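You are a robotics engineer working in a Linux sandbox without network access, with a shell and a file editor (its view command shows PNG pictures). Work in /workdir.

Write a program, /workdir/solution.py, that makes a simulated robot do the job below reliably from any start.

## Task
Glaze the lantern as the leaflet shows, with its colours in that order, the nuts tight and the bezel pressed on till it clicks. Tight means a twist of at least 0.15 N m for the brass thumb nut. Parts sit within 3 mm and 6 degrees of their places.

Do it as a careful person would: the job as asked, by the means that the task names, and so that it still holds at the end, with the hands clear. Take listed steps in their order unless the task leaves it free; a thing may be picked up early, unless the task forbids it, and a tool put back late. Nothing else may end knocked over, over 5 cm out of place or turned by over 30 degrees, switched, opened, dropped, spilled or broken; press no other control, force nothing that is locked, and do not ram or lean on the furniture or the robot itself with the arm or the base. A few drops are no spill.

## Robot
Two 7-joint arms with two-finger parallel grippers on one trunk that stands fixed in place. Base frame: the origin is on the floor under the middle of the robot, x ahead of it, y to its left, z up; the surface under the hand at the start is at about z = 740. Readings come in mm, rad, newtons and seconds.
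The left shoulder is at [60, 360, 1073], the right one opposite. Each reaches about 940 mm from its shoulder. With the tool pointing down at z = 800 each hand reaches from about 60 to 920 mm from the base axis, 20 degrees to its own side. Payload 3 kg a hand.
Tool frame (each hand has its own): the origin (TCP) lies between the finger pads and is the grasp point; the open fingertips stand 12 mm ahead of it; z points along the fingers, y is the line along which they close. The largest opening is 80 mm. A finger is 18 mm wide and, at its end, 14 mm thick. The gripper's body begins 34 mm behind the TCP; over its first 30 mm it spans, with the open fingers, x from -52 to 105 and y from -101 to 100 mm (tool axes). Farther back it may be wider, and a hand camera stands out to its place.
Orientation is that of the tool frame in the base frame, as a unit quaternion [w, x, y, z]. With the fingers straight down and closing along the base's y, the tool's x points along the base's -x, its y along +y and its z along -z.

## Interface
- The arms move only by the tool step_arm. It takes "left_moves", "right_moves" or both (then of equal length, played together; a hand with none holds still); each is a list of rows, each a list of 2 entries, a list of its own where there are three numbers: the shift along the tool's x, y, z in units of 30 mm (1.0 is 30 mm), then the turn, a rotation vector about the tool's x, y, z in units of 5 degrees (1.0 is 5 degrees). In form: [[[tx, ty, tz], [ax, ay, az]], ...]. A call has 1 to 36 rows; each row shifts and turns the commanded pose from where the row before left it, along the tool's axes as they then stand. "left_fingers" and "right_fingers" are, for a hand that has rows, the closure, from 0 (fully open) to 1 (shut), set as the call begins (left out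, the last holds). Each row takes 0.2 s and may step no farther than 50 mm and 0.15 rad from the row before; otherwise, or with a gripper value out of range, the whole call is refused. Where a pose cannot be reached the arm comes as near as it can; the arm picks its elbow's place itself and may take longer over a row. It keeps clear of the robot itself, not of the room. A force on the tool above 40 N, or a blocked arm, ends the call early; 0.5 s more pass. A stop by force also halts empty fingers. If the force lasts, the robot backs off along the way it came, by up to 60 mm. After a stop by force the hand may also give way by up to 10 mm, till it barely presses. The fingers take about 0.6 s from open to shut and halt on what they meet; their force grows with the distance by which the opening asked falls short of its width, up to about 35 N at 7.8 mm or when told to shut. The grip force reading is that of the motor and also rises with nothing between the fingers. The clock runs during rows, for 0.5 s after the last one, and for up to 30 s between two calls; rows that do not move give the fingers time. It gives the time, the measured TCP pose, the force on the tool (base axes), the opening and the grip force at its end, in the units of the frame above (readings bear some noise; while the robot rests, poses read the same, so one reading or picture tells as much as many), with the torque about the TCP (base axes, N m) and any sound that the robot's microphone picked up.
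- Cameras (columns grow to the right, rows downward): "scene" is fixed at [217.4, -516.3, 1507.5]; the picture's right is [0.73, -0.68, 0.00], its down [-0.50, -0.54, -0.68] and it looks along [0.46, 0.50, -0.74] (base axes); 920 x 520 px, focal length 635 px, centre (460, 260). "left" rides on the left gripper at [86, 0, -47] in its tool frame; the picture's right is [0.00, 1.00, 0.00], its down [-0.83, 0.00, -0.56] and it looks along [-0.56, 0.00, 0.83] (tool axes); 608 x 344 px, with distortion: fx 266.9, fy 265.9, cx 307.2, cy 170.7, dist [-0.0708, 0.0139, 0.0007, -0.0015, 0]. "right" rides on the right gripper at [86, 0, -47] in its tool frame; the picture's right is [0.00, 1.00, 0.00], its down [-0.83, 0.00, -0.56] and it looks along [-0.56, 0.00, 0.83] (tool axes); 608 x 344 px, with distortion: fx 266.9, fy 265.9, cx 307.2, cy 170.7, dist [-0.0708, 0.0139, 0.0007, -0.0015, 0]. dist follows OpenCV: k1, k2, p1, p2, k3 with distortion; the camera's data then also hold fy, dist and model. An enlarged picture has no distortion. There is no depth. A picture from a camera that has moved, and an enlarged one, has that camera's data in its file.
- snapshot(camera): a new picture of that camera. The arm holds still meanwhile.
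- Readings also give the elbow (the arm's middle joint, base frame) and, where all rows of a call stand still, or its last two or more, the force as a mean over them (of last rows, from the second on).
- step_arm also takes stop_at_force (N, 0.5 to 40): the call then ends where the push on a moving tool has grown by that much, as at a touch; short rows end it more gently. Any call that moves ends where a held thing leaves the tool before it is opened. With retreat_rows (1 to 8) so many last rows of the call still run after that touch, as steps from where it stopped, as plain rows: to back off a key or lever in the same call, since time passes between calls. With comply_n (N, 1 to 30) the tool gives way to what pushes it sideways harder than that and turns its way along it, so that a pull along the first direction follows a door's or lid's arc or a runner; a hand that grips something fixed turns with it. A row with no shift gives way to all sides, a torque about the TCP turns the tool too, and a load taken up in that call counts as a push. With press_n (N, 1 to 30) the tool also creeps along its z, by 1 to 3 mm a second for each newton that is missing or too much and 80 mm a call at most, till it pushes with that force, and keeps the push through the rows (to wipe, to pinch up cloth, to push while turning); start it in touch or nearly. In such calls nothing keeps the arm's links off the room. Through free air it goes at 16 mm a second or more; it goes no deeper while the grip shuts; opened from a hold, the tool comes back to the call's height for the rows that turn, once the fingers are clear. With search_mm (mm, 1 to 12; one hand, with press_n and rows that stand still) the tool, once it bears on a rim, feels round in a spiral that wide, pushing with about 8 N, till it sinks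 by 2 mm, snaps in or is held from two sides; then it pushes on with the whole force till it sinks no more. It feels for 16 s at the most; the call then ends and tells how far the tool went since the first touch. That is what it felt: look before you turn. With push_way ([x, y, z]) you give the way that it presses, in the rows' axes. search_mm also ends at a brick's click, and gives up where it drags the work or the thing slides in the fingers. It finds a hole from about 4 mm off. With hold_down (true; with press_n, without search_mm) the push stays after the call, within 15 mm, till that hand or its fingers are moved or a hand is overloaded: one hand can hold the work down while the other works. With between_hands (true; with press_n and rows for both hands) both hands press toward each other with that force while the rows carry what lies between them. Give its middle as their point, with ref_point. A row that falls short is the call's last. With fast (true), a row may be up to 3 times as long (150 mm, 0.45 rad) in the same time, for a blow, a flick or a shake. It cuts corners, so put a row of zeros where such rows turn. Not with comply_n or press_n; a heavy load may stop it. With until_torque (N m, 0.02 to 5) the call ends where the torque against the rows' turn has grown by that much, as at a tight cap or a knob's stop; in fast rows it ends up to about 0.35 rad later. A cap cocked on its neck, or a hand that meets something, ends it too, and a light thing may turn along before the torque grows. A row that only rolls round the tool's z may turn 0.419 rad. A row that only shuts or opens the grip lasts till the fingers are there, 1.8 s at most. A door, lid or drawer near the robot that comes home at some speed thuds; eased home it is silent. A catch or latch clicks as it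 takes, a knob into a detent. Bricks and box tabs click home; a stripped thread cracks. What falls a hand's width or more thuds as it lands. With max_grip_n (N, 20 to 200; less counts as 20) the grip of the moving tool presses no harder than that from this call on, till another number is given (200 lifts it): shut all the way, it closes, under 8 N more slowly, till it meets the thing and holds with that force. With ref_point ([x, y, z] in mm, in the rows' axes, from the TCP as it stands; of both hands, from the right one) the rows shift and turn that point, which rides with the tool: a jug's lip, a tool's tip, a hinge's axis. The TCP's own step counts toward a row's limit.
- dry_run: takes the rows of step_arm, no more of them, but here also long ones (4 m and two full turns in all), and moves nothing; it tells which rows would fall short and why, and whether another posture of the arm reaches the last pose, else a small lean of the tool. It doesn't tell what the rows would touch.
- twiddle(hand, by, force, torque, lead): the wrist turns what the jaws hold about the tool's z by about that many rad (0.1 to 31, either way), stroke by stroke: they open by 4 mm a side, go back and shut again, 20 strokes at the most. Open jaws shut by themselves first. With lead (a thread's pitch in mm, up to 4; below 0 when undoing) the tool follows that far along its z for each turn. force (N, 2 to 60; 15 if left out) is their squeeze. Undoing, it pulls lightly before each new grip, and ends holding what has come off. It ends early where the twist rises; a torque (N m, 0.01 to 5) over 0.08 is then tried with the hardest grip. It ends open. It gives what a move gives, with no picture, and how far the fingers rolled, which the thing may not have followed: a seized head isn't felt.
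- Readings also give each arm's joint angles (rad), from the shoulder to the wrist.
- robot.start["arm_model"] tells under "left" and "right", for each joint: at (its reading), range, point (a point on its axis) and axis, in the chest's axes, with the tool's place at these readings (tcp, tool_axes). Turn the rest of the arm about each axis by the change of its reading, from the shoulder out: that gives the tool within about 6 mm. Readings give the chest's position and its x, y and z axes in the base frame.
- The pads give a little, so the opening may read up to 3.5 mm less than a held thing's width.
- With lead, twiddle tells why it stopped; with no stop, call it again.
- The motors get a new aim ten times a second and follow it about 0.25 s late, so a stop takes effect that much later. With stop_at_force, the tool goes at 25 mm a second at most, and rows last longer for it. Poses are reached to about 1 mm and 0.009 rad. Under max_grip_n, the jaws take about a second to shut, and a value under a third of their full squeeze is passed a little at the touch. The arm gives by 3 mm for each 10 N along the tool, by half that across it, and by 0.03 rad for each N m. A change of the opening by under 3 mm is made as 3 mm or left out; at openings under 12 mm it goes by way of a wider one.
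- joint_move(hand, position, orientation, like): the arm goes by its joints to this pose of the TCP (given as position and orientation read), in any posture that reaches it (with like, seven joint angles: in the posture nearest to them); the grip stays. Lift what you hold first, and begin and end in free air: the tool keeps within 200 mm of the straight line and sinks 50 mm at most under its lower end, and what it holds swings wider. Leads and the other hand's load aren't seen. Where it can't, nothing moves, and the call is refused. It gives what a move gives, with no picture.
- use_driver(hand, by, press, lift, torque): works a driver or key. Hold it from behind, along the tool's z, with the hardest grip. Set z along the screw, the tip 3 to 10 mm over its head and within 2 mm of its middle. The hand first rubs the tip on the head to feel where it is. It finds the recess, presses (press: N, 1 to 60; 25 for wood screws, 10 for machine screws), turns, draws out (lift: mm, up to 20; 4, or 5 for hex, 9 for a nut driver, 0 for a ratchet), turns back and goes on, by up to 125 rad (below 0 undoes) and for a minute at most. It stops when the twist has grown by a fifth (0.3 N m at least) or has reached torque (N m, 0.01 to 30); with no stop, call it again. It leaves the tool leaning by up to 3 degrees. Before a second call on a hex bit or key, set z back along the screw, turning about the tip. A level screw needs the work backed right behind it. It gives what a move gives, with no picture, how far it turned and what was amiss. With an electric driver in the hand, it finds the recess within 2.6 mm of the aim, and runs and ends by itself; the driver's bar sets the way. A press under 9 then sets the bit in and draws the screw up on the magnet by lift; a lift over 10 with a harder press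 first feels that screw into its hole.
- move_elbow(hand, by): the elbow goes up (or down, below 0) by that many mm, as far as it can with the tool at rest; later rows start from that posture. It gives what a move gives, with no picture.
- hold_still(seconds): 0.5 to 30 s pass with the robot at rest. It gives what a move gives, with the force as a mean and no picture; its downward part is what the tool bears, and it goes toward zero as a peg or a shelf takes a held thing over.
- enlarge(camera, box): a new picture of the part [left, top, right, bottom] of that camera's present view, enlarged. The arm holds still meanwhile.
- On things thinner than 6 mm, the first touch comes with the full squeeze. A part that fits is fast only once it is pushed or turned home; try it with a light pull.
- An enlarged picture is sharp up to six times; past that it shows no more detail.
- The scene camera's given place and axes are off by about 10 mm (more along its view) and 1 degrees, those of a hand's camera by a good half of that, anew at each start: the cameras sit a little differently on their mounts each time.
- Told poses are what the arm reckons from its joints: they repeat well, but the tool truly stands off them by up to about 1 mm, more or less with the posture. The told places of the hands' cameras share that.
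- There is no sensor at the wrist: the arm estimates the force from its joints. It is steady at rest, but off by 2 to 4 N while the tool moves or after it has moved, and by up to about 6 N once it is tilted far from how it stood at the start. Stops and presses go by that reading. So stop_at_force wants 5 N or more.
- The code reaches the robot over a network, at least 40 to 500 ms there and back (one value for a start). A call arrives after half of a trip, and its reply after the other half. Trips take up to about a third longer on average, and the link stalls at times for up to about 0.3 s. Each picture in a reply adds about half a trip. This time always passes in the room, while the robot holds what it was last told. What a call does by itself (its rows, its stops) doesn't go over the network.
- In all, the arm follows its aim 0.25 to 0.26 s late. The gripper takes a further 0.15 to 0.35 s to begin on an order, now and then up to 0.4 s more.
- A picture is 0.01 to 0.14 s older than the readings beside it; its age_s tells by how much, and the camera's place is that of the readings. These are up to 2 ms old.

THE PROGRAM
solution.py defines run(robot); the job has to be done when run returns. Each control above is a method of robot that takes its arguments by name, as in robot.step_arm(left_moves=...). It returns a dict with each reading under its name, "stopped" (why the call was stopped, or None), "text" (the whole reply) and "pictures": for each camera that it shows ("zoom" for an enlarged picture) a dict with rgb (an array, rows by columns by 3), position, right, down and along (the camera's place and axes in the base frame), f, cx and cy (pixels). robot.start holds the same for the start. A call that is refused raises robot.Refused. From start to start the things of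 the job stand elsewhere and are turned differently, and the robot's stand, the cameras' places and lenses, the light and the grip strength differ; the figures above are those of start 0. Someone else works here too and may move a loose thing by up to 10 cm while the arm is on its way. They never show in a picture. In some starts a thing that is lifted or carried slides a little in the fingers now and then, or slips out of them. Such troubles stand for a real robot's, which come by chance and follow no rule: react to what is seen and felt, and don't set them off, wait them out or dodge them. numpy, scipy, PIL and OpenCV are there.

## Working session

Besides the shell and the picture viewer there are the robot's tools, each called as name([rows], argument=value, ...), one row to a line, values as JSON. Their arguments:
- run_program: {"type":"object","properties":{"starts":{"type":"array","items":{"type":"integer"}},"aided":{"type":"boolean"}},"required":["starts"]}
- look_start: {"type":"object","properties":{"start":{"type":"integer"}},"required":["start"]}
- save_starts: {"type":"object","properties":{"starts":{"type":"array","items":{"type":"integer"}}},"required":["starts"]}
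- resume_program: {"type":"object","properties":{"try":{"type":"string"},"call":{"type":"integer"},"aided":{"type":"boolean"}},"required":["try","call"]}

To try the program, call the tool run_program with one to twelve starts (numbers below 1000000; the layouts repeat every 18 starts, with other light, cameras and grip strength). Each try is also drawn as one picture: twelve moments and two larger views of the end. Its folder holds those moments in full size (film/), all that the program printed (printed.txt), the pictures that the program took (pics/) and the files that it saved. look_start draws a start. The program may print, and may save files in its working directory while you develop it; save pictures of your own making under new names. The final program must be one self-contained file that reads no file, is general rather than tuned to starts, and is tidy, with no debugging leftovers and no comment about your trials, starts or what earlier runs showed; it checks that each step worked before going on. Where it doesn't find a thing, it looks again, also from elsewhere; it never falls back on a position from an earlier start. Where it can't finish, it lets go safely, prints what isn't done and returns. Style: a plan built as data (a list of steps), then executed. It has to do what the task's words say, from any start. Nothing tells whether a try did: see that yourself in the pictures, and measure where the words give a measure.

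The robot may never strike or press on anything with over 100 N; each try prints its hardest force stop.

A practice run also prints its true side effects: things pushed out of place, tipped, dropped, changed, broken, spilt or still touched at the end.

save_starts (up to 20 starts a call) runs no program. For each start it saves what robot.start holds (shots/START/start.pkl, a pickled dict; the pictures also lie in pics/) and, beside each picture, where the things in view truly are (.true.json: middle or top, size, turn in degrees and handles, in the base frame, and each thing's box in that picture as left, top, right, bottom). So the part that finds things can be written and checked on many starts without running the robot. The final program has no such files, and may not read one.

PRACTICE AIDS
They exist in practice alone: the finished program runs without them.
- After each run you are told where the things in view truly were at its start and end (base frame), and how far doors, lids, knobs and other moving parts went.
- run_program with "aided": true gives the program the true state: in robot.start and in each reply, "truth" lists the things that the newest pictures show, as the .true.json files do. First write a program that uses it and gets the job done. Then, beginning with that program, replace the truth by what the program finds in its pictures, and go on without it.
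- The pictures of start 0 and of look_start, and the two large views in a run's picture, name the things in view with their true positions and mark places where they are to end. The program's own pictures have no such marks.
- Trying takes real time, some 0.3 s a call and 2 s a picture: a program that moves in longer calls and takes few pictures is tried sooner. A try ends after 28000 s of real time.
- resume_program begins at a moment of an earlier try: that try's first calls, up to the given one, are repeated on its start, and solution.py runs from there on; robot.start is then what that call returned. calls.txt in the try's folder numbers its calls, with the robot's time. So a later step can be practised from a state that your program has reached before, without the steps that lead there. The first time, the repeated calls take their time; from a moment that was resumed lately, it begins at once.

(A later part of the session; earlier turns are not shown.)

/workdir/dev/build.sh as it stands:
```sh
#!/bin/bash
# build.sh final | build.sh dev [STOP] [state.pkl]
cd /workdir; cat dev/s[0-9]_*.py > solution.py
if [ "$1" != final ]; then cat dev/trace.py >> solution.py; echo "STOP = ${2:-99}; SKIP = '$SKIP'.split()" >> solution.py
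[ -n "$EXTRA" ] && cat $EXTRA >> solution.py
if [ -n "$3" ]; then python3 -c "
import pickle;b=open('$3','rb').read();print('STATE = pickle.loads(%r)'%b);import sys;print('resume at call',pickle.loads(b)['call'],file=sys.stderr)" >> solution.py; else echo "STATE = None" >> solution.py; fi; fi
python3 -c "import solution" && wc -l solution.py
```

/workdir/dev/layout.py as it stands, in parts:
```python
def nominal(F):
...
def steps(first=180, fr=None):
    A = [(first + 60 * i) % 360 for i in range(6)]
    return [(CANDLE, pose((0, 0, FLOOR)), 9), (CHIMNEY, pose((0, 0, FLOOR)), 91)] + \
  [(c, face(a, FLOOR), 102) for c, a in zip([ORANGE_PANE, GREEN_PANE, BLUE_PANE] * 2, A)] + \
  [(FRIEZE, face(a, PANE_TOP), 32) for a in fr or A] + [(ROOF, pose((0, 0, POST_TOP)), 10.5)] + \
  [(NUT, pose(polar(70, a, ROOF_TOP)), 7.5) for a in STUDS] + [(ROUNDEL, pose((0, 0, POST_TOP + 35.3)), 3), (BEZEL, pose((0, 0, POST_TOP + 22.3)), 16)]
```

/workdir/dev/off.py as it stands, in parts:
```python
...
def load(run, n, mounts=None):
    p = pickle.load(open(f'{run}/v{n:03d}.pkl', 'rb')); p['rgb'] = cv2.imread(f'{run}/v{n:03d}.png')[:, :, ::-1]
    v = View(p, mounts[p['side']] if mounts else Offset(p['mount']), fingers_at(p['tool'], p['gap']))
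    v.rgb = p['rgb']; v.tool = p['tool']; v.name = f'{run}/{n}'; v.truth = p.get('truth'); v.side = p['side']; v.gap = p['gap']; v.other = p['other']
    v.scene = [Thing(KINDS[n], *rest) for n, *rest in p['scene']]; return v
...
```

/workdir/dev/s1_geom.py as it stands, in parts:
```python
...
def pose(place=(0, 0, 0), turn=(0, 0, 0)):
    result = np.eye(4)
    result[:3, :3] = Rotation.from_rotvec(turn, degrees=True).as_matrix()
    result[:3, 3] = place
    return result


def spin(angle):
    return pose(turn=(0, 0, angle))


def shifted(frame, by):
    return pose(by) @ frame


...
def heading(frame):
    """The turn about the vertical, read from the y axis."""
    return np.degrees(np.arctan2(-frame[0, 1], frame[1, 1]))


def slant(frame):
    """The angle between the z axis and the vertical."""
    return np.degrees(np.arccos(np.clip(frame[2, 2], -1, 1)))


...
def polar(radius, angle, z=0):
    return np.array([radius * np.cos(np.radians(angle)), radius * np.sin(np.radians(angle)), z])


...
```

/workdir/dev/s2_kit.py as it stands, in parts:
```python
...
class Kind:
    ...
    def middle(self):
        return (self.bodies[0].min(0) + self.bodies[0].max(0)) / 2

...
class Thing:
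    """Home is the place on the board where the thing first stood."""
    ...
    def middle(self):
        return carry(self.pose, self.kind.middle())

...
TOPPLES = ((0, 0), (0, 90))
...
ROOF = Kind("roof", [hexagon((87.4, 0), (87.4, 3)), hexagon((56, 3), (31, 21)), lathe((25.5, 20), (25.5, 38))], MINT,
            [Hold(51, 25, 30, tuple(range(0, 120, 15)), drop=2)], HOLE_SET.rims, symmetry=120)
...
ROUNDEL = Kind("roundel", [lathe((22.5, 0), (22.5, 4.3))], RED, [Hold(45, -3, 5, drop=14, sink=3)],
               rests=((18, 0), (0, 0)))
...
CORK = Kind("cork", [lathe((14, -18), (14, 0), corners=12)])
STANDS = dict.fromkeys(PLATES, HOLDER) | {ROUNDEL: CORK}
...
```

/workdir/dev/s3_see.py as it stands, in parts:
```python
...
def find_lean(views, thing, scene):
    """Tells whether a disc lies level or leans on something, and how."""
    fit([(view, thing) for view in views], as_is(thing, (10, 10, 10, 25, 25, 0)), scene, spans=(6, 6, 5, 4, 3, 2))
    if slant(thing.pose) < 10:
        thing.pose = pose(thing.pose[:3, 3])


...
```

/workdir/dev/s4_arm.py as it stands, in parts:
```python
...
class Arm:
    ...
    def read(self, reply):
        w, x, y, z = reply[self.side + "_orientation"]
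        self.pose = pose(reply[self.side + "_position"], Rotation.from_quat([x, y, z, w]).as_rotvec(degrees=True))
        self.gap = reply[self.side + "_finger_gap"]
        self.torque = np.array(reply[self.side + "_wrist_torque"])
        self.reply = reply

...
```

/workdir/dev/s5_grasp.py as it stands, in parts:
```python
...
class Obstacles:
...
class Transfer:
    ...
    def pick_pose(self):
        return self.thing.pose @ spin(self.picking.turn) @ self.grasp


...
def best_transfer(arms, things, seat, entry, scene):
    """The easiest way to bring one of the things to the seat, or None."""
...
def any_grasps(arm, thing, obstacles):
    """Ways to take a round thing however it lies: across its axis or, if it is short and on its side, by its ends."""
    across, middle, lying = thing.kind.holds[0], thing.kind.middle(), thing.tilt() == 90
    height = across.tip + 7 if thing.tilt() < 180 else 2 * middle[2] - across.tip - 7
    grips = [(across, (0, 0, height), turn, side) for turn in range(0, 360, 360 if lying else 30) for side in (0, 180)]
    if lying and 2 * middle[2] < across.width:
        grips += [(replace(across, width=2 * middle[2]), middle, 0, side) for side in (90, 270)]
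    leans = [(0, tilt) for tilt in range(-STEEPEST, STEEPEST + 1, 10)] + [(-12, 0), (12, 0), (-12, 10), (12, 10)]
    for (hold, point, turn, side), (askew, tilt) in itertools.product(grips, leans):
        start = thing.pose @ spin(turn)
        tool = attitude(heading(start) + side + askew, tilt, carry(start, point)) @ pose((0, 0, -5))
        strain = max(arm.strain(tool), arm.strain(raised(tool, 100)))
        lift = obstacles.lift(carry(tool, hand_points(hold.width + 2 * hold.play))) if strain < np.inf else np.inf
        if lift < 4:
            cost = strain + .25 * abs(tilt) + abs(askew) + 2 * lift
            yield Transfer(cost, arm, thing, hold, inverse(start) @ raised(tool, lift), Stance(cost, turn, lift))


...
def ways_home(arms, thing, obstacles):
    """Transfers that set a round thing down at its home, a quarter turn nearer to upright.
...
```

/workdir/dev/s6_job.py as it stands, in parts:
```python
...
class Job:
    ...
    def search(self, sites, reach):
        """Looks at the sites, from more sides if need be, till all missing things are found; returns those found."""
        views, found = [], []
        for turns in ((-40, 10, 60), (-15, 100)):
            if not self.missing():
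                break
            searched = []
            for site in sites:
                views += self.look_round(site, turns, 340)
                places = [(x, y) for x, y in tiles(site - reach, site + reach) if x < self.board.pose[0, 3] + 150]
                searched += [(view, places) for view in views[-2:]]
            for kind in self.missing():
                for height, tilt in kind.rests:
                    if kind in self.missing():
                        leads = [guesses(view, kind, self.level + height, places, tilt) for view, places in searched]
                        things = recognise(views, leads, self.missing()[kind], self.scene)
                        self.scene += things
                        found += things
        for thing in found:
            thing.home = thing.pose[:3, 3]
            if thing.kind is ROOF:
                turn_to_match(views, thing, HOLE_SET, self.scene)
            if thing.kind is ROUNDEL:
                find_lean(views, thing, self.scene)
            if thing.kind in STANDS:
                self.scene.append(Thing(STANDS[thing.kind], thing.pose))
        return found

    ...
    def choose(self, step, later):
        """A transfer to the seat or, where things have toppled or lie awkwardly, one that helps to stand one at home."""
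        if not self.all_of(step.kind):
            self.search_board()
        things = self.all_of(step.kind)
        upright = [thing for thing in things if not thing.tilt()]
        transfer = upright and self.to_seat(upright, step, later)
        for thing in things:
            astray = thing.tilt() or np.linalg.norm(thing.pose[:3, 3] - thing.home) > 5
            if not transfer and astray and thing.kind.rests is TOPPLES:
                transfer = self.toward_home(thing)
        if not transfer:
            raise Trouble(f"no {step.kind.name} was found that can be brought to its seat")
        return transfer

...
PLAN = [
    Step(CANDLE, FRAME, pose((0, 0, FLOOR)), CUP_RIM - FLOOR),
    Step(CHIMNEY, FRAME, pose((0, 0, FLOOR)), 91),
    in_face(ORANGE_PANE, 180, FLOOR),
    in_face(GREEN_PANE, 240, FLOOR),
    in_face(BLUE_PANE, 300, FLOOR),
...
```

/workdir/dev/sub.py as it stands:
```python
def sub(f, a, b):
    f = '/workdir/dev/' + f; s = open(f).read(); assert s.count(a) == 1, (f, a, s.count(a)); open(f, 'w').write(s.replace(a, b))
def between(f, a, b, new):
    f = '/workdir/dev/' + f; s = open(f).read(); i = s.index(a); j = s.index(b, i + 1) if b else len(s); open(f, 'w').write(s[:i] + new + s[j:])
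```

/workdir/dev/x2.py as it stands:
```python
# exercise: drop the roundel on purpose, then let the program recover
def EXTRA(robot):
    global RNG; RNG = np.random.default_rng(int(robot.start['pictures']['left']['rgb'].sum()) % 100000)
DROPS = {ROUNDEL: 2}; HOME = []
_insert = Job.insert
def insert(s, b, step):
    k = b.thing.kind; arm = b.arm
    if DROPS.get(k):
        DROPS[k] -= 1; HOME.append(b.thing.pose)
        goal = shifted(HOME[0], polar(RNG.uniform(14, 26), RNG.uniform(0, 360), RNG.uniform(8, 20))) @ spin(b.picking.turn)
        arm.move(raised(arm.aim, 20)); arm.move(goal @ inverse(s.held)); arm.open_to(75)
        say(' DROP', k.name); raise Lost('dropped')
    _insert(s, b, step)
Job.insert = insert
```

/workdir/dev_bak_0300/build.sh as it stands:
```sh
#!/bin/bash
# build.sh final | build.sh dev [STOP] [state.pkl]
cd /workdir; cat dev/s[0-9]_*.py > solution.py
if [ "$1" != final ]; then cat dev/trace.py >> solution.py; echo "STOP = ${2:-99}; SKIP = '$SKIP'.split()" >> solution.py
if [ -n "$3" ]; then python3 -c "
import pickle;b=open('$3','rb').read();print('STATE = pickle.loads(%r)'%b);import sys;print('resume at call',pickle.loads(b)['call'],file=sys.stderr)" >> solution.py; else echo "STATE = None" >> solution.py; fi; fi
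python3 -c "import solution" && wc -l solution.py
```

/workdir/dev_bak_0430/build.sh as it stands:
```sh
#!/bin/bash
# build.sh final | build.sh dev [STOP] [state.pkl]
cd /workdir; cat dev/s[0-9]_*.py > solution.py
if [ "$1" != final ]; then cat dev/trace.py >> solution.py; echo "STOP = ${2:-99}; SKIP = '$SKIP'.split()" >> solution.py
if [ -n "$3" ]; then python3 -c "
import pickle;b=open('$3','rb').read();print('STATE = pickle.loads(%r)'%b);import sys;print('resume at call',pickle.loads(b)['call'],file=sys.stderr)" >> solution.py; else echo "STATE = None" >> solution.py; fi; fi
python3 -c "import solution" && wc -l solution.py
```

```bash
cd /workdir; for s in 162 164 167 170 173 175; do echo "#### $s"; awk '/== .* roundel/{p=1} p' runs/022_start$s/log.txt | grep -v -E '^ *[0-9]+ +(\.[mg] . [0-9]+ ok|sup|elbow)' | sed -e "s# j \[[^]]*\]##" -e 's/  */ /g' | cut -c1-170 | head -24; done
```

```text
#### 162
 128 == 1 roundel -0 right cost 24 w45 tilt 20 drop 8.7 stroke 0 from [-21 198] call 53 wall 317
 140 .F r 6 ok [750.0 100.9 783.4] y15 e [0.5 -0.1 -0.8] 0.3 F [0 -2 2] Tz 0.10 Tt 0.01 gap 62.9 
 143 pick d [1.8 1.8 0.4 -0.0 0.0 -0.0] true-est [-0.6 -1.3 0.4]
 147 DROP roundel
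 150 LOST dropped
 155 .m r 22 NO [591.1 -556.1 1031.9] y-1 e [-8.9 3.9 2.7] 1.1 F [-2 0 -0] Tz 0.16 Tt 0.16 gap 75.3 
 165 found [] wall 361
 165 found roundel wall 361 [-4 207]0/0.79/0.24
 165 == 1 roundel -0 left cost 27 w45 tilt 30 drop 4.4 stroke 0 from [-5 211] call 73 wall 362
 176 .F l 6 ok [771.6 115.5 783.1] y43 e [-0.0 -0.3 0.1] 0.3 F [-1 -1 1] Tz -0.07 Tt -0.06 gap 63.5 
 179 pick d [0.6 -0.1 0.3 0.0 0.0 0.0] true-est [1.3 0.3 0.2] tilt 36
 182 .m l 5 NO [757.7 123.3 813.5] y46 e [4.0 -0.8 15.4] 5.0 F [7 1 22] Tz 0.20 Tt 0.06 gap 43.5 
 183 DROP roundel
 186 .m l 5 NO [749.3 118.7 871.8] y45 e [-8.4 -4.6 -15.7] 5.1 F [-1 -2 -2] Tz 0.06 Tt 0.00 gap 74.5 
 186 LOST dropped
 188 .m l 10 NO [653.6 64.5 989.4] y21 e [-14.5 -12.4 -24.1] 5.1 F [-0 -2 -2] Tz -0.03 Tt -0.04 gap 0.0 
 195 found roundel wall 403 [-15 220]-0/0.97/0.26
 195 == 1 roundel -0 left cost 30 w45 tilt -40 drop 4.5 stroke 0 from [-15 218] call 91 wall 403
 202 .F l 6 ok [757.4 124.3 785.9] y-92 e [0.1 0.4 1.3] 0.5 F [-2 -2 5] Tz 0.02 Tt 0.03 gap 62.6 
 206 pick d [0.8 -0.4 0.1 0.0 0.0 0.0] true-est [1.2 0.4 -0.4] tilt 37
 214 hover v33 sup 0.76 d [0.0 0.6 -0.5 0.3 0.6 -0.1] base d [-0.5 -0.9 0.6 0.0] at [768.3 -100.0 875.6 -0.0] true-est [0.9 -0.3 1.1] tilt 1
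 217 .F l 3 ok [765.8 -99.9 930.6] y-164 e [0.3 0.4 0.2] 0.3 F [-1 -1 -1] Tz 0.15 Tt 0.09 gap 43.2 
 220 check v35 sup 0.65 d [-0.2 -0.3 0.7 0.0 -0.0 -0.0] base d [0.1 -0.0 -0.0 0.1] at [768.4 -100.0 875.6 0.1] true-est [0.6 -0.4 -0.4]
 220 == 2 bezel -0 left cost 17 w59 tilt 20 drop 0.0 stroke 0 from [72 174] call 107 wall 449
#### 164
 120 == 1 roundel -0 right cost 22 w45 tilt 5 drop 4.1 stroke 0 from [-20 199] call 54 wall 302
 132 .F r 6 ok [750.0 50.1 788.3] y30 e [-0.1 -0.5 1.0] 0.4 F [3 -2 1] Tz 0.33 Tt 0.32 gap 63.4 
 135 pick d [-0.5 1.1 0.0 -0.0 0.0 -0.0] true-est [-0.3 -0.7 0.0]
 138 DROP roundel
 140 LOST dropped
 145 .m r 20 NO [596.4 -563.4 1022.7] y-0 e [-3.6 -3.4 -6.5] 0.7 F [1 -1 -3] Tz 0.10 Tt 0.10 gap 75.5 
 154 found [] wall 343
 154 found roundel wall 344 [-16 179]-0/0.80/0.31
 161 END wall 348
#### 167
 129 == 1 roundel -0 right cost 15 w45 tilt 0 drop 6.8 stroke 0 from [-19 200] call 54 wall 285
 141 .F r 6 ok [748.7 0.3 785.7] y45 e [-0.2 0.4 -0.2] 0.1 F [-1 -2 -0] Tz 0.05 Tt 0.05 gap 62.9 
 144 pick d [-1.9 0.8 -0.1 -0.0 0.0 0.0] true-est [1.1 0.1 -1.7]
 147 DROP roundel
 150 LOST dropped
 158 found roundel wall 314 [-31 181]0/0.99/0.41
 158 == 1 roundel -0 right cost 28 w45 tilt -35 drop 1.1 stroke 0 from [-30 183] call 73 wall 315
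 166 .F r 6 ok [734.1 -25.1 788.7] y47 e [0.1 -0.3 1.3] 0.2 F [0 -1 1] Tz 0.08 Tt 0.10 gap 63.5 
 168 pick d [-1.3 0.1 0.1 -0.0 -0.0 0.0] true-est [1.1 0.7 -1.0] tilt 36
 172 LOST the roundel is not in the fingers
 180 found roundel wall 345 [-4 170]-0/0.87/0.35
 180 == 1 roundel -0 right cost 24 w45 tilt -20 drop 8.7 stroke 0 from [-3 174] call 86 wall 346
 188 .F r 6 ok [767.3 -30.5 777.2] y134 e [-0.1 0.0 -0.4] 0.2 F [-2 -1 -1] Tz -0.04 Tt -0.01 gap 63.2 
 191 pick d [0.0 -1.5 -0.4 -0.0 -0.0 -0.0] true-est [-0.5 1.6 -1.2] tilt 26
 196 DROP roundel
 198 .m r 5 NO [742.0 -17.5 869.8] y135 e [-4.4 1.1 -4.9] 1.2 F [-1 -1 -1] Tz 0.06 Tt -0.04 gap 75.3 
 198 LOST dropped
 204 .m r 25 NO [658.3 0.4 1008.3] y-16 e [-5.9 1.0 -6.1] 1.6 F [0 0 -2] Tz -0.10 Tt -0.10 gap 0.0 
 210 found roundel wall 395 [-24 181]-0/0.96/0.34
 210 == 1 roundel -0 right cost 26 w45 tilt -30 drop 4.7 stroke 0 from [-23 182] call 104 wall 396
 218 .F r 6 ok [743.1 -26.6 784.8] y64 e [-0.4 -0.4 0.2] 0.1 F [-2 -1 -0] Tz -0.10 Tt -0.05 gap 63.5 
 221 pick d [-1.2 -0.4 -0.0 -0.0 0.0 0.0] true-est [0.4 0.9 -1.1] tilt 39
 229 hover v37 sup 0.75 d [-0.6 1.4 -0.3 1.5 1.9 -0.1] base d [-0.1 -0.3 -0.1 0.2] at [769.8 -200.0 876.9 0.1] true-est [1.5 0.1 -0.5] tilt 2
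 232 .F r 3 ok [770.7 -200.6 932.4] y90 e [-0.1 -0.3 -0.2] 0.1 F [-1 -1 0] Tz 0.21 Tt -0.02 gap 43.4 
#### 170
 138 == 1 roundel -0 right cost 14 w45 tilt 0 drop 6.8 stroke 0 from [-20 200] call 53 wall 294
 153 .F r 6 ok [750.3 -49.5 785.7] y45 e [0.7 -0.1 0.5] 0.2 F [0 0 -1] Tz 0.12 Tt 0.12 gap 62.7 
 156 pick d [-1.0 -0.1 0.5 0.0 -0.0 0.0] true-est [0.4 -0.6 -1.0]
 160 DROP roundel
 163 LOST dropped
 172 found roundel wall 327 [-14 176]-0/0.91/0.31
 177 END wall 331
#### 173
 143 == 1 roundel -0 left cost 22 w45 tilt -15 drop 7.6 stroke 0 from [-19 199] call 53 wall 325
 160 .F l 5 ok [749.9 149.5 784.0] y-150 e [0.1 -0.4 -0.1] 0.3 F [0 -1 3] Tz 0.09 Tt 0.07 gap 63.2 
 164 pick d [-0.4 0.5 0.1 0.0 -0.0 -0.0] true-est [-0.5 -0.3 0.3]
 168 DROP roundel
 171 LOST dropped
 184 found [] wall 366
 184 found roundel wall 367 [1 191]0/0.73/0.30
 184 == 1 roundel -0 left cost 35 w45 tilt -45 drop 9.6 stroke 0 from [2 191] call 71 wall 367
 196 .F l 6 ok [771.7 139.4 779.1] y163 e [-0.2 -0.2 -0.1] 0.2 F [-1 -0 2] Tz 0.15 Tt 0.13 gap 62.9 
 200 pick d [-0.1 -0.4 0.2 -0.0 -0.0 0.0] true-est [-0.7 0.8 0.6] tilt 33
 204 .m l 5 NO [743.3 136.7 820.7] y165 e [15.3 -0.8 25.0] 3.9 F [5 0 3] Tz -0.06 Tt -0.09 gap 43.5 row 5 (left hand): the force on the tool passed its limit at 46 N (the
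 205 DROP roundel
 208 LOST dropped
 225 found [] wall 425
 225 found roundel wall 426 [-31 151]-0/1.00/0.83
 233 END wall 433
#### 175
 194 == 1 roundel -0 left cost 24 w45 tilt 20 drop 8.7 stroke 0 from [14 218] call 79 wall 369
 209 .F l 6 ok [800.0 149.5 785.7] y15 e [-0.1 0.2 0.3] 0.1 F [-1 0 2] Tz -0.07 Tt -0.02 gap 63.4 
 212 pick d [-0.2 -0.6 -1.1 -0.0 0.0 -0.0] true-est [-1.1 0.4 -0.8]
 217 DROP roundel
 220 LOST dropped
 227 found [] wall 425
 227 found roundel wall 426 [25 203]-0/0.71/0.24
 233 END wall 431
```

```bash
cd /workdir; python3 - <<'EOF'
exec(open('dev/sub.py').read())
sub('s3_see.py', '''    if slant(thing.pose) < 10:
        thing.pose = pose(thing.pose[:3, 3])
''', '''    x, y, _ = thing.pose[:3, 2]
    lean = spin(np.degrees(np.arctan2(y, x))) @ pose(turn=(0, slant(thing.pose), 0))
    thing.pose = shifted(lean if slant(lean) > 10 else pose(), thing.pose[:3, 3])
''')
sub('s6_job.py', '''            if thing.kind in STANDS:
''', '''            if thing.kind in STANDS and slant(thing.pose) < 10:
''')
sub('s6_job.py', '''astray and thing.kind.rests is TOPPLES:''', '''astray and not thing.kind.symmetry:''')
sub('s5_grasp.py', '''        if lift < 4:
            cost = strain''', '''        if lift < 4 + hold.sink:
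            cost = strain''')
EOF
cat > dev/p6.py <<'EOF'
# offline: roundel flat on the board or leaning on its cork
import pickle, time, sys
exec(open('dev/off.py').read()); exec(open('dev/layout.py').read())
class Rob: start = pickle.load(open('shots/0/start.pkl', 'rb'))
arms = [Arm(Rob, s) for s in ('left', 'right')]
rng = np.random.default_rng(1)
def tl(t): return np.degrees(np.arctan2(-t[2, 0], -t[2, 2]))
step = PLAN[-2]
for i in range(int(sys.argv[1])):
    F = np.array([770, -100 + rng.choice([0, -50, -100, -150, 50]), 760.]); T = nominal(F)
    T += [Thing(CORK, t.pose) for t in T if t.kind is ROUNDEL]
    for k, seat, _ in steps():
        if k is ROUNDEL: break
        t = [t for t in T if t.kind is k and not t.fitted][0]; t.pose = pose(F) @ seat; t.fitted = True
    t = [t for t in T if t.kind is ROUNDEL][0]; t.home = t.pose[:3, 3]; ob = Obstacles([o for o in T if o is not t])
    a, lean = rng.uniform(0, 360), rng.uniform(25, 42)
    t.pose = pose(t.home + polar(14 + 18 / np.tan(np.radians(lean)), a, -18), (0, 0, a)) @ pose(turn=(0, lean, 0)) @ pose((-22.5, 0, 0))
    seat = [t for t in T if t.kind is ROOF][0].pose @ step.seat
    t0 = time.time(); w = best_transfer(arms, [t], seat, step.entry, T)
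    s = f'F{F[1]:.0f} at {(t.middle() - F).round()} a{a:.0f} lean {lean:.0f} t{time.time() - t0:.1f}'
    s += f' {w.arm.side[0]} c{w.cost:.0f} tilt {tl(w.grasp):.0f} lift {w.picking.lift:.1f} drop {w.placing.lift:.1f}' if w else ' NONE'
    w = next(ways_home(arms, t, ob), None)
    if w: a, b = w.pick_pose(), w.goal @ w.grasp
    print(s, '|', f'{w.arm.side[0]} c{w.cost:.0f} pick y{heading(a):.0f} t{tl(a):.0f} l{w.picking.lift:.1f} -> y{heading(b):.0f} t{tl(b):.0f} z{w.goal[2, 3] - 760:.1f}' if w else 'NONE')
EOF
python3 dev/p6.py 20
```

```text
F-200 at [  8. 191.  12.] a342 lean 27 t0.4 r c30 tilt 40 lift 0.0 drop 9.4 | r c15 pick y162 t-10 l0.0 -> y150 t-37 z18.0
F-200 at [  5. 192.  13.] a342 lean 30 t0.4 r c30 tilt 40 lift 0.0 drop 9.4 | r c15 pick y162 t-10 l0.0 -> y150 t-40 z18.0
F-50 at [ -8. 178.  14.] a298 lean 32 t0.6 l c22 tilt 20 lift 0.0 drop 8.7 | l c8 pick y-62 t0 l0.0 -> y-60 t32 z18.0
F-200 at [-51. 190.  12.] a198 lean 25 t0.9 r c16 tilt 0 lift 0.0 drop 6.8 | l c8 pick y-162 t-20 l0.0 -> y-60 t5 z18.0
F-50 at [-45. 194.  13.] a194 lean 31 t1.2 r c15 tilt 0 lift 0.0 drop 6.8 | l c9 pick y14 t20 l0.0 -> y-60 t-11 z18.0
F-250 at [-14. 174.  13.] a284 lean 30 t1.1 r c22 tilt 10 lift 0.0 drop 7.4 | r c12 pick y-76 t-20 l0.0 -> y60 t10 z18.0
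F-100 at [ -3. 219.  14.] a48 lean 32 t0.2 l c25 tilt 20 lift 0.0 drop 8.7 | l c9 pick y-132 t10 l0.0 -> y-90 t-22 z18.0
F-200 at [-12. 226.  13.] a73 lean 29 t0.2 r c27 tilt 35 lift 0.0 drop 9.1 | l c9 pick y-107 t30 l0.0 -> y-60 t1 z18.0
F-100 at [-25. 223.  14.] a101 lean 33 t0.3 l c26 tilt -25 lift 0.0 drop 8.8 | l c9 pick y-79 t30 l0.0 -> y-60 t-3 z18.0
F-250 at [ -1. 198.  16.] a353 lean 41 t0.2 r c32 tilt 40 lift 0.0 drop 9.4 | r c13 pick y173 t0 l0.0 -> y120 t-41 z18.0
F-100 at [-46. 193.  13.] a195 lean 30 t0.7 r c15 tilt 0 lift 0.0 drop 6.8 | l c9 pick y15 t20 l0.0 -> y-60 t-10 z18.0
F-250 at [-10. 216.  17.] a58 lean 41 t0.2 r c29 tilt 40 lift 0.0 drop 9.4 | NONE
F-200 at [ -4. 215.  15.] a42 lean 36 t0.2 r c31 tilt 45 lift 0.0 drop 9.6 | l c16 pick y-138 t-10 l0.0 -> y-150 t-46 z18.0
F-200 at [-16. 178.  15.] a280 lean 35 t0.7 r c23 tilt 15 lift 1.9 drop 5.7 | l c18 pick y-80 t0 l0.0 -> y-60 t35 z18.7
F-250 at [  3. 206.  14.] a14 lean 34 t0.2 r c29 tilt 35 lift 0.0 drop 9.1 | r c13 pick y14 t0 l0.0 -> y30 t34 z18.0
F-50 at [-51. 208.  12.] a165 lean 26 t0.5 l c21 tilt -15 lift 0.0 drop 7.6 | l c7 pick y-15 t20 l0.0 -> y-60 t-6 z18.0
F-200 at [ -7. 182.  15.] a307 lean 35 t0.4 r c27 tilt -30 lift 0.0 drop 8.8 | r c15 pick y127 t0 l0.0 -> y150 t-35 z18.0
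F-250 at [-21. 220.  16.] a94 lean 39 t0.3 r c24 tilt 25 lift 0.4 drop 8.4 | l c11 pick y-86 t10 l0.0 -> y-150 t-29 z18.0
F-200 at [-41. 199.  15.] a184 lean 38 t0.8 r c15 tilt 0 lift 0.0 drop 6.8 | l c11 pick y-176 t-20 l0.0 -> y-60 t18 z18.0
F-200 at [ -8. 216.  16.] a53 lean 39 t0.2 r c31 tilt 45 lift 0.0 drop 9.6 | l c15 pick y-127 t0 l0.0 -> y-150 t-39 z18.0
```

```bash
cd /workdir; sed -i 's/^DROPS = {ROUNDEL: 2}/DROPS = {ROUNDEL: 1}/' dev/x2.py; SKIP="pane frieze nut candle chimney bezel" EXTRA=dev/x2.py dev/build.sh dev
```

```text
1578 solution.py
```

run_program(starts=[164,170,175], aided=true)

```text
start 164: the program ran to its end; ended at 194 s after 94 calls; force stops 1, the hardest at 40 N; side effects: none; picture: runs/023_start164/film.png
truly, at the start (base frame, mm): battery candle middle [750.0, 150.0, 805.0], turned 0.0 degrees; glass chimney middle [842.0, 130.0, 807.0], turned 0.0 degrees; orange lantern pane middle [670.0, 155.0, 795.0], turned -90.0 degrees; leaded frieze middle [670.0, -455.0, 775.0], turned -90.0 degrees; green lantern pane middle [670.0, -25.0, 795.0], turned -90.0 degrees; leaded frieze middle [670.0, -275.0, 775.0], turned -90.0 degrees; blue lantern pane middle [670.0, 65.0, 795.0], turned -90.0 degrees; leaded frieze middle [670.0, -365.0, 775.0], turned -90.0 degrees; orange lantern pane middle [605.0, 65.0, 795.0], turned -90.0 degrees; leaded frieze middle [605.0, -365.0, 775.0], turned -90.0 degrees; green lantern pane middle [605.0, 155.0, 795.0], turned -90.0 degrees; leaded frieze middle [605.0, -455.0, 775.0], turned -90.0 degrees; blue lantern pane middle [605.0, -25.0, 795.0], turned -90.0 degrees; leaded frieze middle [605.0, -275.0, 775.0], turned -90.0 degrees; lantern roof middle [798.0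, -395.0, 779.0], turned -90.0 degrees; red glass roundel middle [750.0, 50.0, 780.0], turned 0.0 degrees
truly, at the end (base frame, mm): battery candle middle [750.0, 150.0, 805.0], turned 0.0 degrees; glass chimney middle [842.0, 130.0, 807.0], turned 0.0 degrees; orange lantern pane middle [670.0, 155.0, 795.0], turned -90.0 degrees; leaded frieze middle [670.0, -455.0, 775.0], turned -90.0 degrees; green lantern pane middle [670.0, -25.0, 795.0], turned -90.0 degrees; leaded frieze middle [670.0, -275.0, 775.0], turned -90.0 degrees; blue lantern pane middle [670.0, 65.0, 795.0], turned -90.0 degrees; leaded frieze middle [670.0, -365.0, 775.0], turned -90.0 degrees; orange lantern pane middle [605.0, 65.0, 795.0], turned -90.0 degrees; leaded frieze middle [605.0, -365.0, 775.0], turned -90.0 degrees; green lantern pane middle [605.0, 155.0, 795.0], turned -90.0 degrees; leaded frieze middle [605.0, -455.0, 775.0], turned -90.0 degrees; blue lantern pane middle [605.0, -25.0, 795.0], turned -90.0 degrees; leaded frieze middle [605.0, -275.0, 775.0], turned -90.0 degrees; lantern roof middle [770.0, -151.0, 895.0], turned -90.0 degrees; red glass roundel middle [770.0, -152.0, 914.0], turned 43.0 degrees
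The lantern is glazed.

start 170: the program ran to its end; ended at 194 s after 75 calls; force stops 0; side effects: none; picture: runs/023_start170/film.png
truly, at the start (base frame, mm): battery candle middle [750.0, 50.0, 805.0], turned 0.0 degrees; glass chimney middle [842.0, 30.0, 807.0], turned 0.0 degrees; orange lantern pane middle [670.0, 55.0, 795.0], turned -90.0 degrees; leaded frieze middle [670.0, -555.0, 775.0], turned -90.0 degrees; green lantern pane middle [670.0, -125.0, 795.0], turned -90.0 degrees; leaded frieze middle [670.0, -375.0, 775.0], turned -90.0 degrees; blue lantern pane middle [670.0, -35.0, 795.0], turned -90.0 degrees; leaded frieze middle [670.0, -465.0, 775.0], turned -90.0 degrees; orange lantern pane middle [605.0, -35.0, 795.0], turned -90.0 degrees; leaded frieze middle [605.0, -465.0, 775.0], turned -90.0 degrees; green lantern pane middle [605.0, 55.0, 795.0], turned -90.0 degrees; leaded frieze middle [605.0, -555.0, 775.0], turned -90.0 degrees; blue lantern pane middle [605.0, -125.0, 795.0], turned -90.0 degrees; leaded frieze middle [605.0, -375.0, 775.0], turned -90.0 degrees; lantern roof middle [798.0, -495.0, 779.0], turned -90.0 degrees; red glass roundel middle [750.0, -50.0, 780.0], turned 0.0 degrees
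truly, at the end (base frame, mm): battery candle middle [750.0, 50.0, 805.0], turned 0.0 degrees; glass chimney middle [842.0, 30.0, 807.0], turned 0.0 degrees; orange lantern pane middle [670.0, 55.0, 795.0], turned -90.0 degrees; leaded frieze middle [670.0, -555.0, 775.0], turned -90.0 degrees; green lantern pane middle [670.0, -125.0, 795.0], turned -90.0 degrees; leaded frieze middle [670.0, -375.0, 775.0], turned -90.0 degrees; blue lantern pane middle [670.0, -35.0, 795.0], turned -90.0 degrees; leaded frieze middle [670.0, -465.0, 775.0], turned -90.0 degrees; orange lantern pane middle [605.0, -35.0, 795.0], turned -90.0 degrees; leaded frieze middle [605.0, -465.0, 775.0], turned -90.0 degrees; green lantern pane middle [605.0, 55.0, 795.0], turned -90.0 degrees; leaded frieze middle [605.0, -555.0, 775.0], turned -90.0 degrees; blue lantern pane middle [605.0, -125.0, 795.0], turned -90.0 degrees; leaded frieze middle [605.0, -375.0, 775.0], turned -90.0 degrees; lantern roof middle [770.0, -250.0, 895.0], turned -90.0 degrees; red glass roundel middle [757.0, -70.0, 775.0], turned 3.0 degrees
Stopped: no roundel was found that can be brought to its seat. Not fitted: roundel.

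start 175: the program ran to its end; ended at 355 s after 150 calls; force stops 0; side effects: none; picture: runs/023_start175/film.png
truly, at the start (base frame, mm): battery candle middle [800.0, 250.0, 805.0], turned 0.0 degrees; glass chimney middle [892.0, 230.0, 807.0], turned 0.0 degrees; orange lantern pane middle [720.0, 255.0, 795.0], turned -90.0 degrees; leaded frieze middle [720.0, -355.0, 775.0], turned -90.0 degrees; green lantern pane middle [720.0, 75.0, 795.0], turned -90.0 degrees; leaded frieze middle [720.0, -175.0, 775.0], turned -90.0 degrees; blue lantern pane middle [720.0, 165.0, 795.0], turned -90.0 degrees; leaded frieze middle [720.0, -265.0, 775.0], turned -90.0 degrees; orange lantern pane middle [655.0, 165.0, 795.0], turned -90.0 degrees; leaded frieze middle [655.0, -265.0, 775.0], turned -90.0 degrees; green lantern pane middle [655.0, 255.0, 795.0], turned -90.0 degrees; leaded frieze middle [655.0, -355.0, 775.0], turned -90.0 degrees; blue lantern pane middle [655.0, 75.0, 795.0], turned -90.0 degrees; leaded frieze middle [655.0, -175.0, 775.0], turned -90.0 degrees; lantern roof middle [848.0, -295.0, 779.0], turned -90.0 degrees; red glass roundel middle [800.0, 150.0, 780.0], turned 0.0 degrees
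truly, at the end (base frame, mm): battery candle middle [800.0, 250.0, 805.0], turned 0.0 degrees; glass chimney middle [892.0, 230.0, 807.0], turned 0.0 degrees; orange lantern pane middle [720.0, 255.0, 795.0], turned -90.0 degrees; leaded frieze middle [720.0, -355.0, 775.0], turned -90.0 degrees; green lantern pane middle [720.0, 75.0, 795.0], turned -90.0 degrees; leaded frieze middle [720.0, -175.0, 775.0], turned -90.0 degrees; blue lantern pane middle [720.0, 165.0, 795.0], turned -90.0 degrees; leaded frieze middle [720.0, -265.0, 775.0], turned -90.0 degrees; orange lantern pane middle [655.0, 165.0, 795.0], turned -90.0 degrees; leaded frieze middle [655.0, -265.0, 775.0], turned -90.0 degrees; green lantern pane middle [655.0, 255.0, 795.0], turned -90.0 degrees; leaded frieze middle [655.0, -355.0, 775.0], turned -90.0 degrees; blue lantern pane middle [655.0, 75.0, 795.0], turned -90.0 degrees; leaded frieze middle [655.0, -175.0, 775.0], turned -90.0 degrees; lantern roof middle [788.0, -68.0, 895.0], turned -90.0 degrees; red glass roundel middle [811.0, 132.0, 775.0], turned 5.0 degrees
Stopped: no roundel was found that can be brought to its seat. Not fitted: roundel.
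```

```bash
cd /workdir; for s in 164 170 175; do echo "#### $s"; awk '/DROP/{p=1} p' runs/023_start$s/log.txt | grep -v -E '^ *[0-9]+ +(\.[mg] . [0-9]+ ok|sup|elbow)' | sed -e "s# j \[[^]]*\]##" -e 's/  */ /g' | cut -c1-170 | head -20; done
```

```text
#### 164
 138 DROP roundel
 140 LOST dropped
 147 .m r 31 NO [593.8 -563.3 1021.5] y-1 e [-6.2 -3.3 -7.5] 1.2 F [3 -2 -1] Tz 0.07 Tt 0.06 gap 75.2 
 157 found [] wall 249
 157 found roundel wall 250 [-15 178]0/0.93/0.28
 157 == 1 roundel -0 right cost 33 w45 tilt -25 drop 3.7 stroke 0 from [-23 179] call 75 wall 252
 171 .F r 6 ok [748.7 21.9 785.8] y53 e [1.0 -0.1 2.9] 0.7 F [-4 -0 6] Tz -0.01 Tt -0.07 gap 62.4 
 174 pick d [-0.5 -0.1 -0.8 -0.0 -0.0 -0.0] true-est [-0.3 -0.7 0.3] tilt 36
 181 hover v29 sup 0.69 d [-0.6 0.0 0.1 -4.1 -0.1 0.0] base d [-1.2 -1.2 -0.1 0.1] at [769.5 -150.6 875.0 0.4] true-est [0.4 -0.8 1.1] tilt 4
 184 .F r 2 ok [770.1 -150.0 930.9] y90 e [-0.3 -0.4 -0.6] 0.1 F [0 0 -3] Tz 0.01 Tt 0.03 gap 43.5 
 186 check v31 sup 0.72 d [-0.8 -0.7 -0.1 0.0 0.0 -0.0] base d [0.6 -0.4 -0.3 0.1] at [770.2 -151.0 874.6 0.5] true-est [-0.2 -0.5 1.0]
 194 END wall 294
#### 170
 175 DROP roundel
 178 LOST dropped
 187 found roundel wall 263 [-13 178]-0/0.92/0.29
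 194 END wall 268
#### 175
 216 DROP roundel
 219 LOST dropped
 226 found [] wall 307
 226 found [] wall 308
 236 found [] wall 317
 236 found [] wall 319
 263 found [] wall 343
 263 found [] wall 344
 288 found [] wall 368
 288 found [] wall 371
 320 found [] wall 402
 320 found [] wall 404
 346 found [] wall 433
 346 found [] wall 435
 354 END wall 442
```

```bash
cd /workdir; grep -n "limit" runs/023_start164/log.txt | cut -c1-260; awk '/== .* roundel/{p=1} p' runs/023_start164/log.txt | head -32 | sed -e 's/  */ /g' | cut -c1-200; grep -n -i "stop" runs/023_start164/calls.txt | head
```

```text
43: 104    .g r 1 NO [798.4 -393.7 796.5] y60 e [-0.2 0.5 0.3] 0.3 F [4 -2 -3] Tz 0.07 Tt 0.07 gap 51.2 j [-0.1 1.0 0.1] row 1 (right hand): the force on the tool passed its limit at 40 N (the reading
 118 == 1 roundel -0 right cost 21 w45 tilt -10 drop 6.0 stroke 0 from [-20 199] call 54 wall 207
 123 .m l 14 ok [599.3 560.6 1029.2] y0 e [-0.7 0.6 0.2] 0.3 F [0 -1 1] Tz -0.05 Tt -0.05 gap 0.0 j [0.2 0.1 -0.6] 
 124 elbow l [0.2 0.1 -0.6 2.0 0.1 1.0 -0.4] [0.2 0.1 -0.6 2.0 0.1 1.0 -0.4] [0.0 -0.4 0.0]
 129 .m r 24 ok [750.2 49.8 859.4] y-150 e [-0.1 0.4 0.6] 0.2 F [1 -3 -1] Tz 0.26 Tt 0.19 gap 63.4 j [0.2 1.1 0.5] 
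 129 sup roundel [23] 0.93
 130 .m r 2 ok [750.4 50.3 811.3] y-150 e [-0.3 -0.2 0.7] 0.2 F [1 -0 0] Tz 0.05 Tt 0.03 gap 63.4 j [0.2 1.2 0.5] 
 132 .F r 6 ok [751.3 50.6 784.7] y-150 e [0.6 0.1 -0.9] 0.4 F [2 -1 -3] Tz 0.31 Tt 0.30 gap 63.4 j [0.2 1.2 0.5] 
 134 .g r 1 ok [751.4 50.6 784.9] y-150 e [0.7 0.1 -0.7] 0.4 F [2 -1 -3] Tz 0.32 Tt 0.31 gap 43.2 j [0.2 1.2 0.5] 
 135 .m r 3 ok [750.7 50.5 805.0] y-150 e [0.0 -0.0 -0.6] 0.4 F [3 -2 -3] Tz 0.04 Tt 0.01 gap 43.2 j [0.2 1.2 0.5] 
 135 pick d [0.4 1.1 -0.2 0.0 -0.0 0.0] true-est [-1.1 -0.8 0.2]
 136 .m r 1 ok [751.2 50.3 824.5] y-150 e [0.5 -0.2 -0.9] 0.4 F [-0 -1 -1] Tz 0.11 Tt 0.10 gap 43.2 j [0.2 1.1 0.5] 
 136 .m r 1 ok [749.8 30.4 801.3] y-149 e [-1.4 2.8 -0.0] 0.9 F [2 3 -3] Tz 0.37 Tt 0.36 gap 43.2 j [0.2 1.1 0.5] 
 138 .g r 1 ok [749.7 30.3 801.1] y-149 e [-0.1 -0.1 -0.2] 0.1 F [1 -3 -1] Tz 0.07 Tt -0.02 gap 75.2 j [0.2 1.1 0.5] 
 138 DROP roundel
 139 .g r 1 ok [749.8 30.3 801.1] y-149 e [0.0 -0.1 -0.2] 0.1 F [1 -3 -1] Tz 0.08 Tt -0.01 gap 75.2 j [0.2 1.1 0.5] 
 140 .m r 5 ok [751.0 26.6 875.0] y-150 e [1.2 -3.8 -0.3] 1.1 F [1 0 -2] Tz 0.14 Tt 0.15 gap 75.2 j [0.2 1.0 0.5] 
 140 LOST dropped
 147 .m r 31 NO [593.8 -563.3 1021.5] y-1 e [-6.2 -3.3 -7.5] 1.2 F [3 -2 -1] Tz 0.07 Tt 0.06 gap 75.2 j [-0.3 0.1 -0.0] 
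 148 .m r 2 ok [599.6 -559.3 1028.9] y-0 e [-0.4 0.7 -0.1] 0.3 F [-0 -1 -0] Tz 0.11 Tt 0.11 gap 75.2 j [-0.3 0.1 -0.0] 
 152 .m l 16 ok [648.5 23.0 1013.1] y16 e [-0.1 0.2 0.3] 0.2 F [-1 0 -0] Tz 0.00 Tt -0.00 gap 0.0 j [0.7 0.5 -0.2] 
 154 .m l 8 ok [663.4 111.3 1013.6] y-34 e [-0.4 0.0 0.8] 0.2 F [-1 -1 -0] Tz 0.01 Tt 0.01 gap 0.0 j [0.5 0.4 -0.2] 
 157 .m l 8 ok [741.4 157.1 1012.5] y-84 e [0.1 0.6 -0.3] 0.0 F [1 -2 1] Tz 0.01 Tt 0.01 gap 0.0 j [0.3 0.6 -0.1] 
 157 found [] wall 249
 157 found roundel wall 250 [-15 178]0/0.93/0.28
 157 == 1 roundel -0 right cost 33 w45 tilt -25 drop 3.7 stroke 0 from [-23 179] call 75 wall 252
 163 .m l 13 ok [599.7 559.7 1029.0] y-0 e [-0.3 -0.3 -0.0] 0.3 F [-2 -0 1] Tz 0.02 Tt 0.02 gap 0.0 j [0.1 0.1 -0.4] 
 168 .m r 21 ok [745.3 21.5 854.8] y54 e [-2.3 0.3 -1.4] 0.5 F [2 -0 -1] Tz 0.26 Tt 0.20 gap 63.4 j [0.3 1.1 0.3] 
 168 sup roundel [27] 0.91
 169 .m r 2 ok [747.7 21.5 809.5] y54 e [0.0 -0.5 1.6] 0.3 F [-1 -0 -2] Tz 0.01 Tt 0.01 gap 63.4 j [0.3 1.2 0.3] 
 171 .F r 6 ok [748.7 21.9 785.8] y53 e [1.0 -0.1 2.9] 0.7 F [-4 -0 6] Tz -0.01 Tt -0.07 gap 62.4 j [0.3 1.3 0.3] 
 173 .g r 1 ok [748.7 21.5 783.4] y53 e [1.0 -0.5 0.5] 0.4 F [-1 -2 2] Tz 0.21 Tt 0.18 gap 43.5 j [0.3 1.3 0.3] 
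 174 .m r 3 ok [747.8 21.9 801.4] y53 e [0.1 -0.1 -1.5] 0.4 F [0 -1 -2] Tz 0.15 Tt 0.10 gap 43.5 j [0.3 1.2 0.3] 
```

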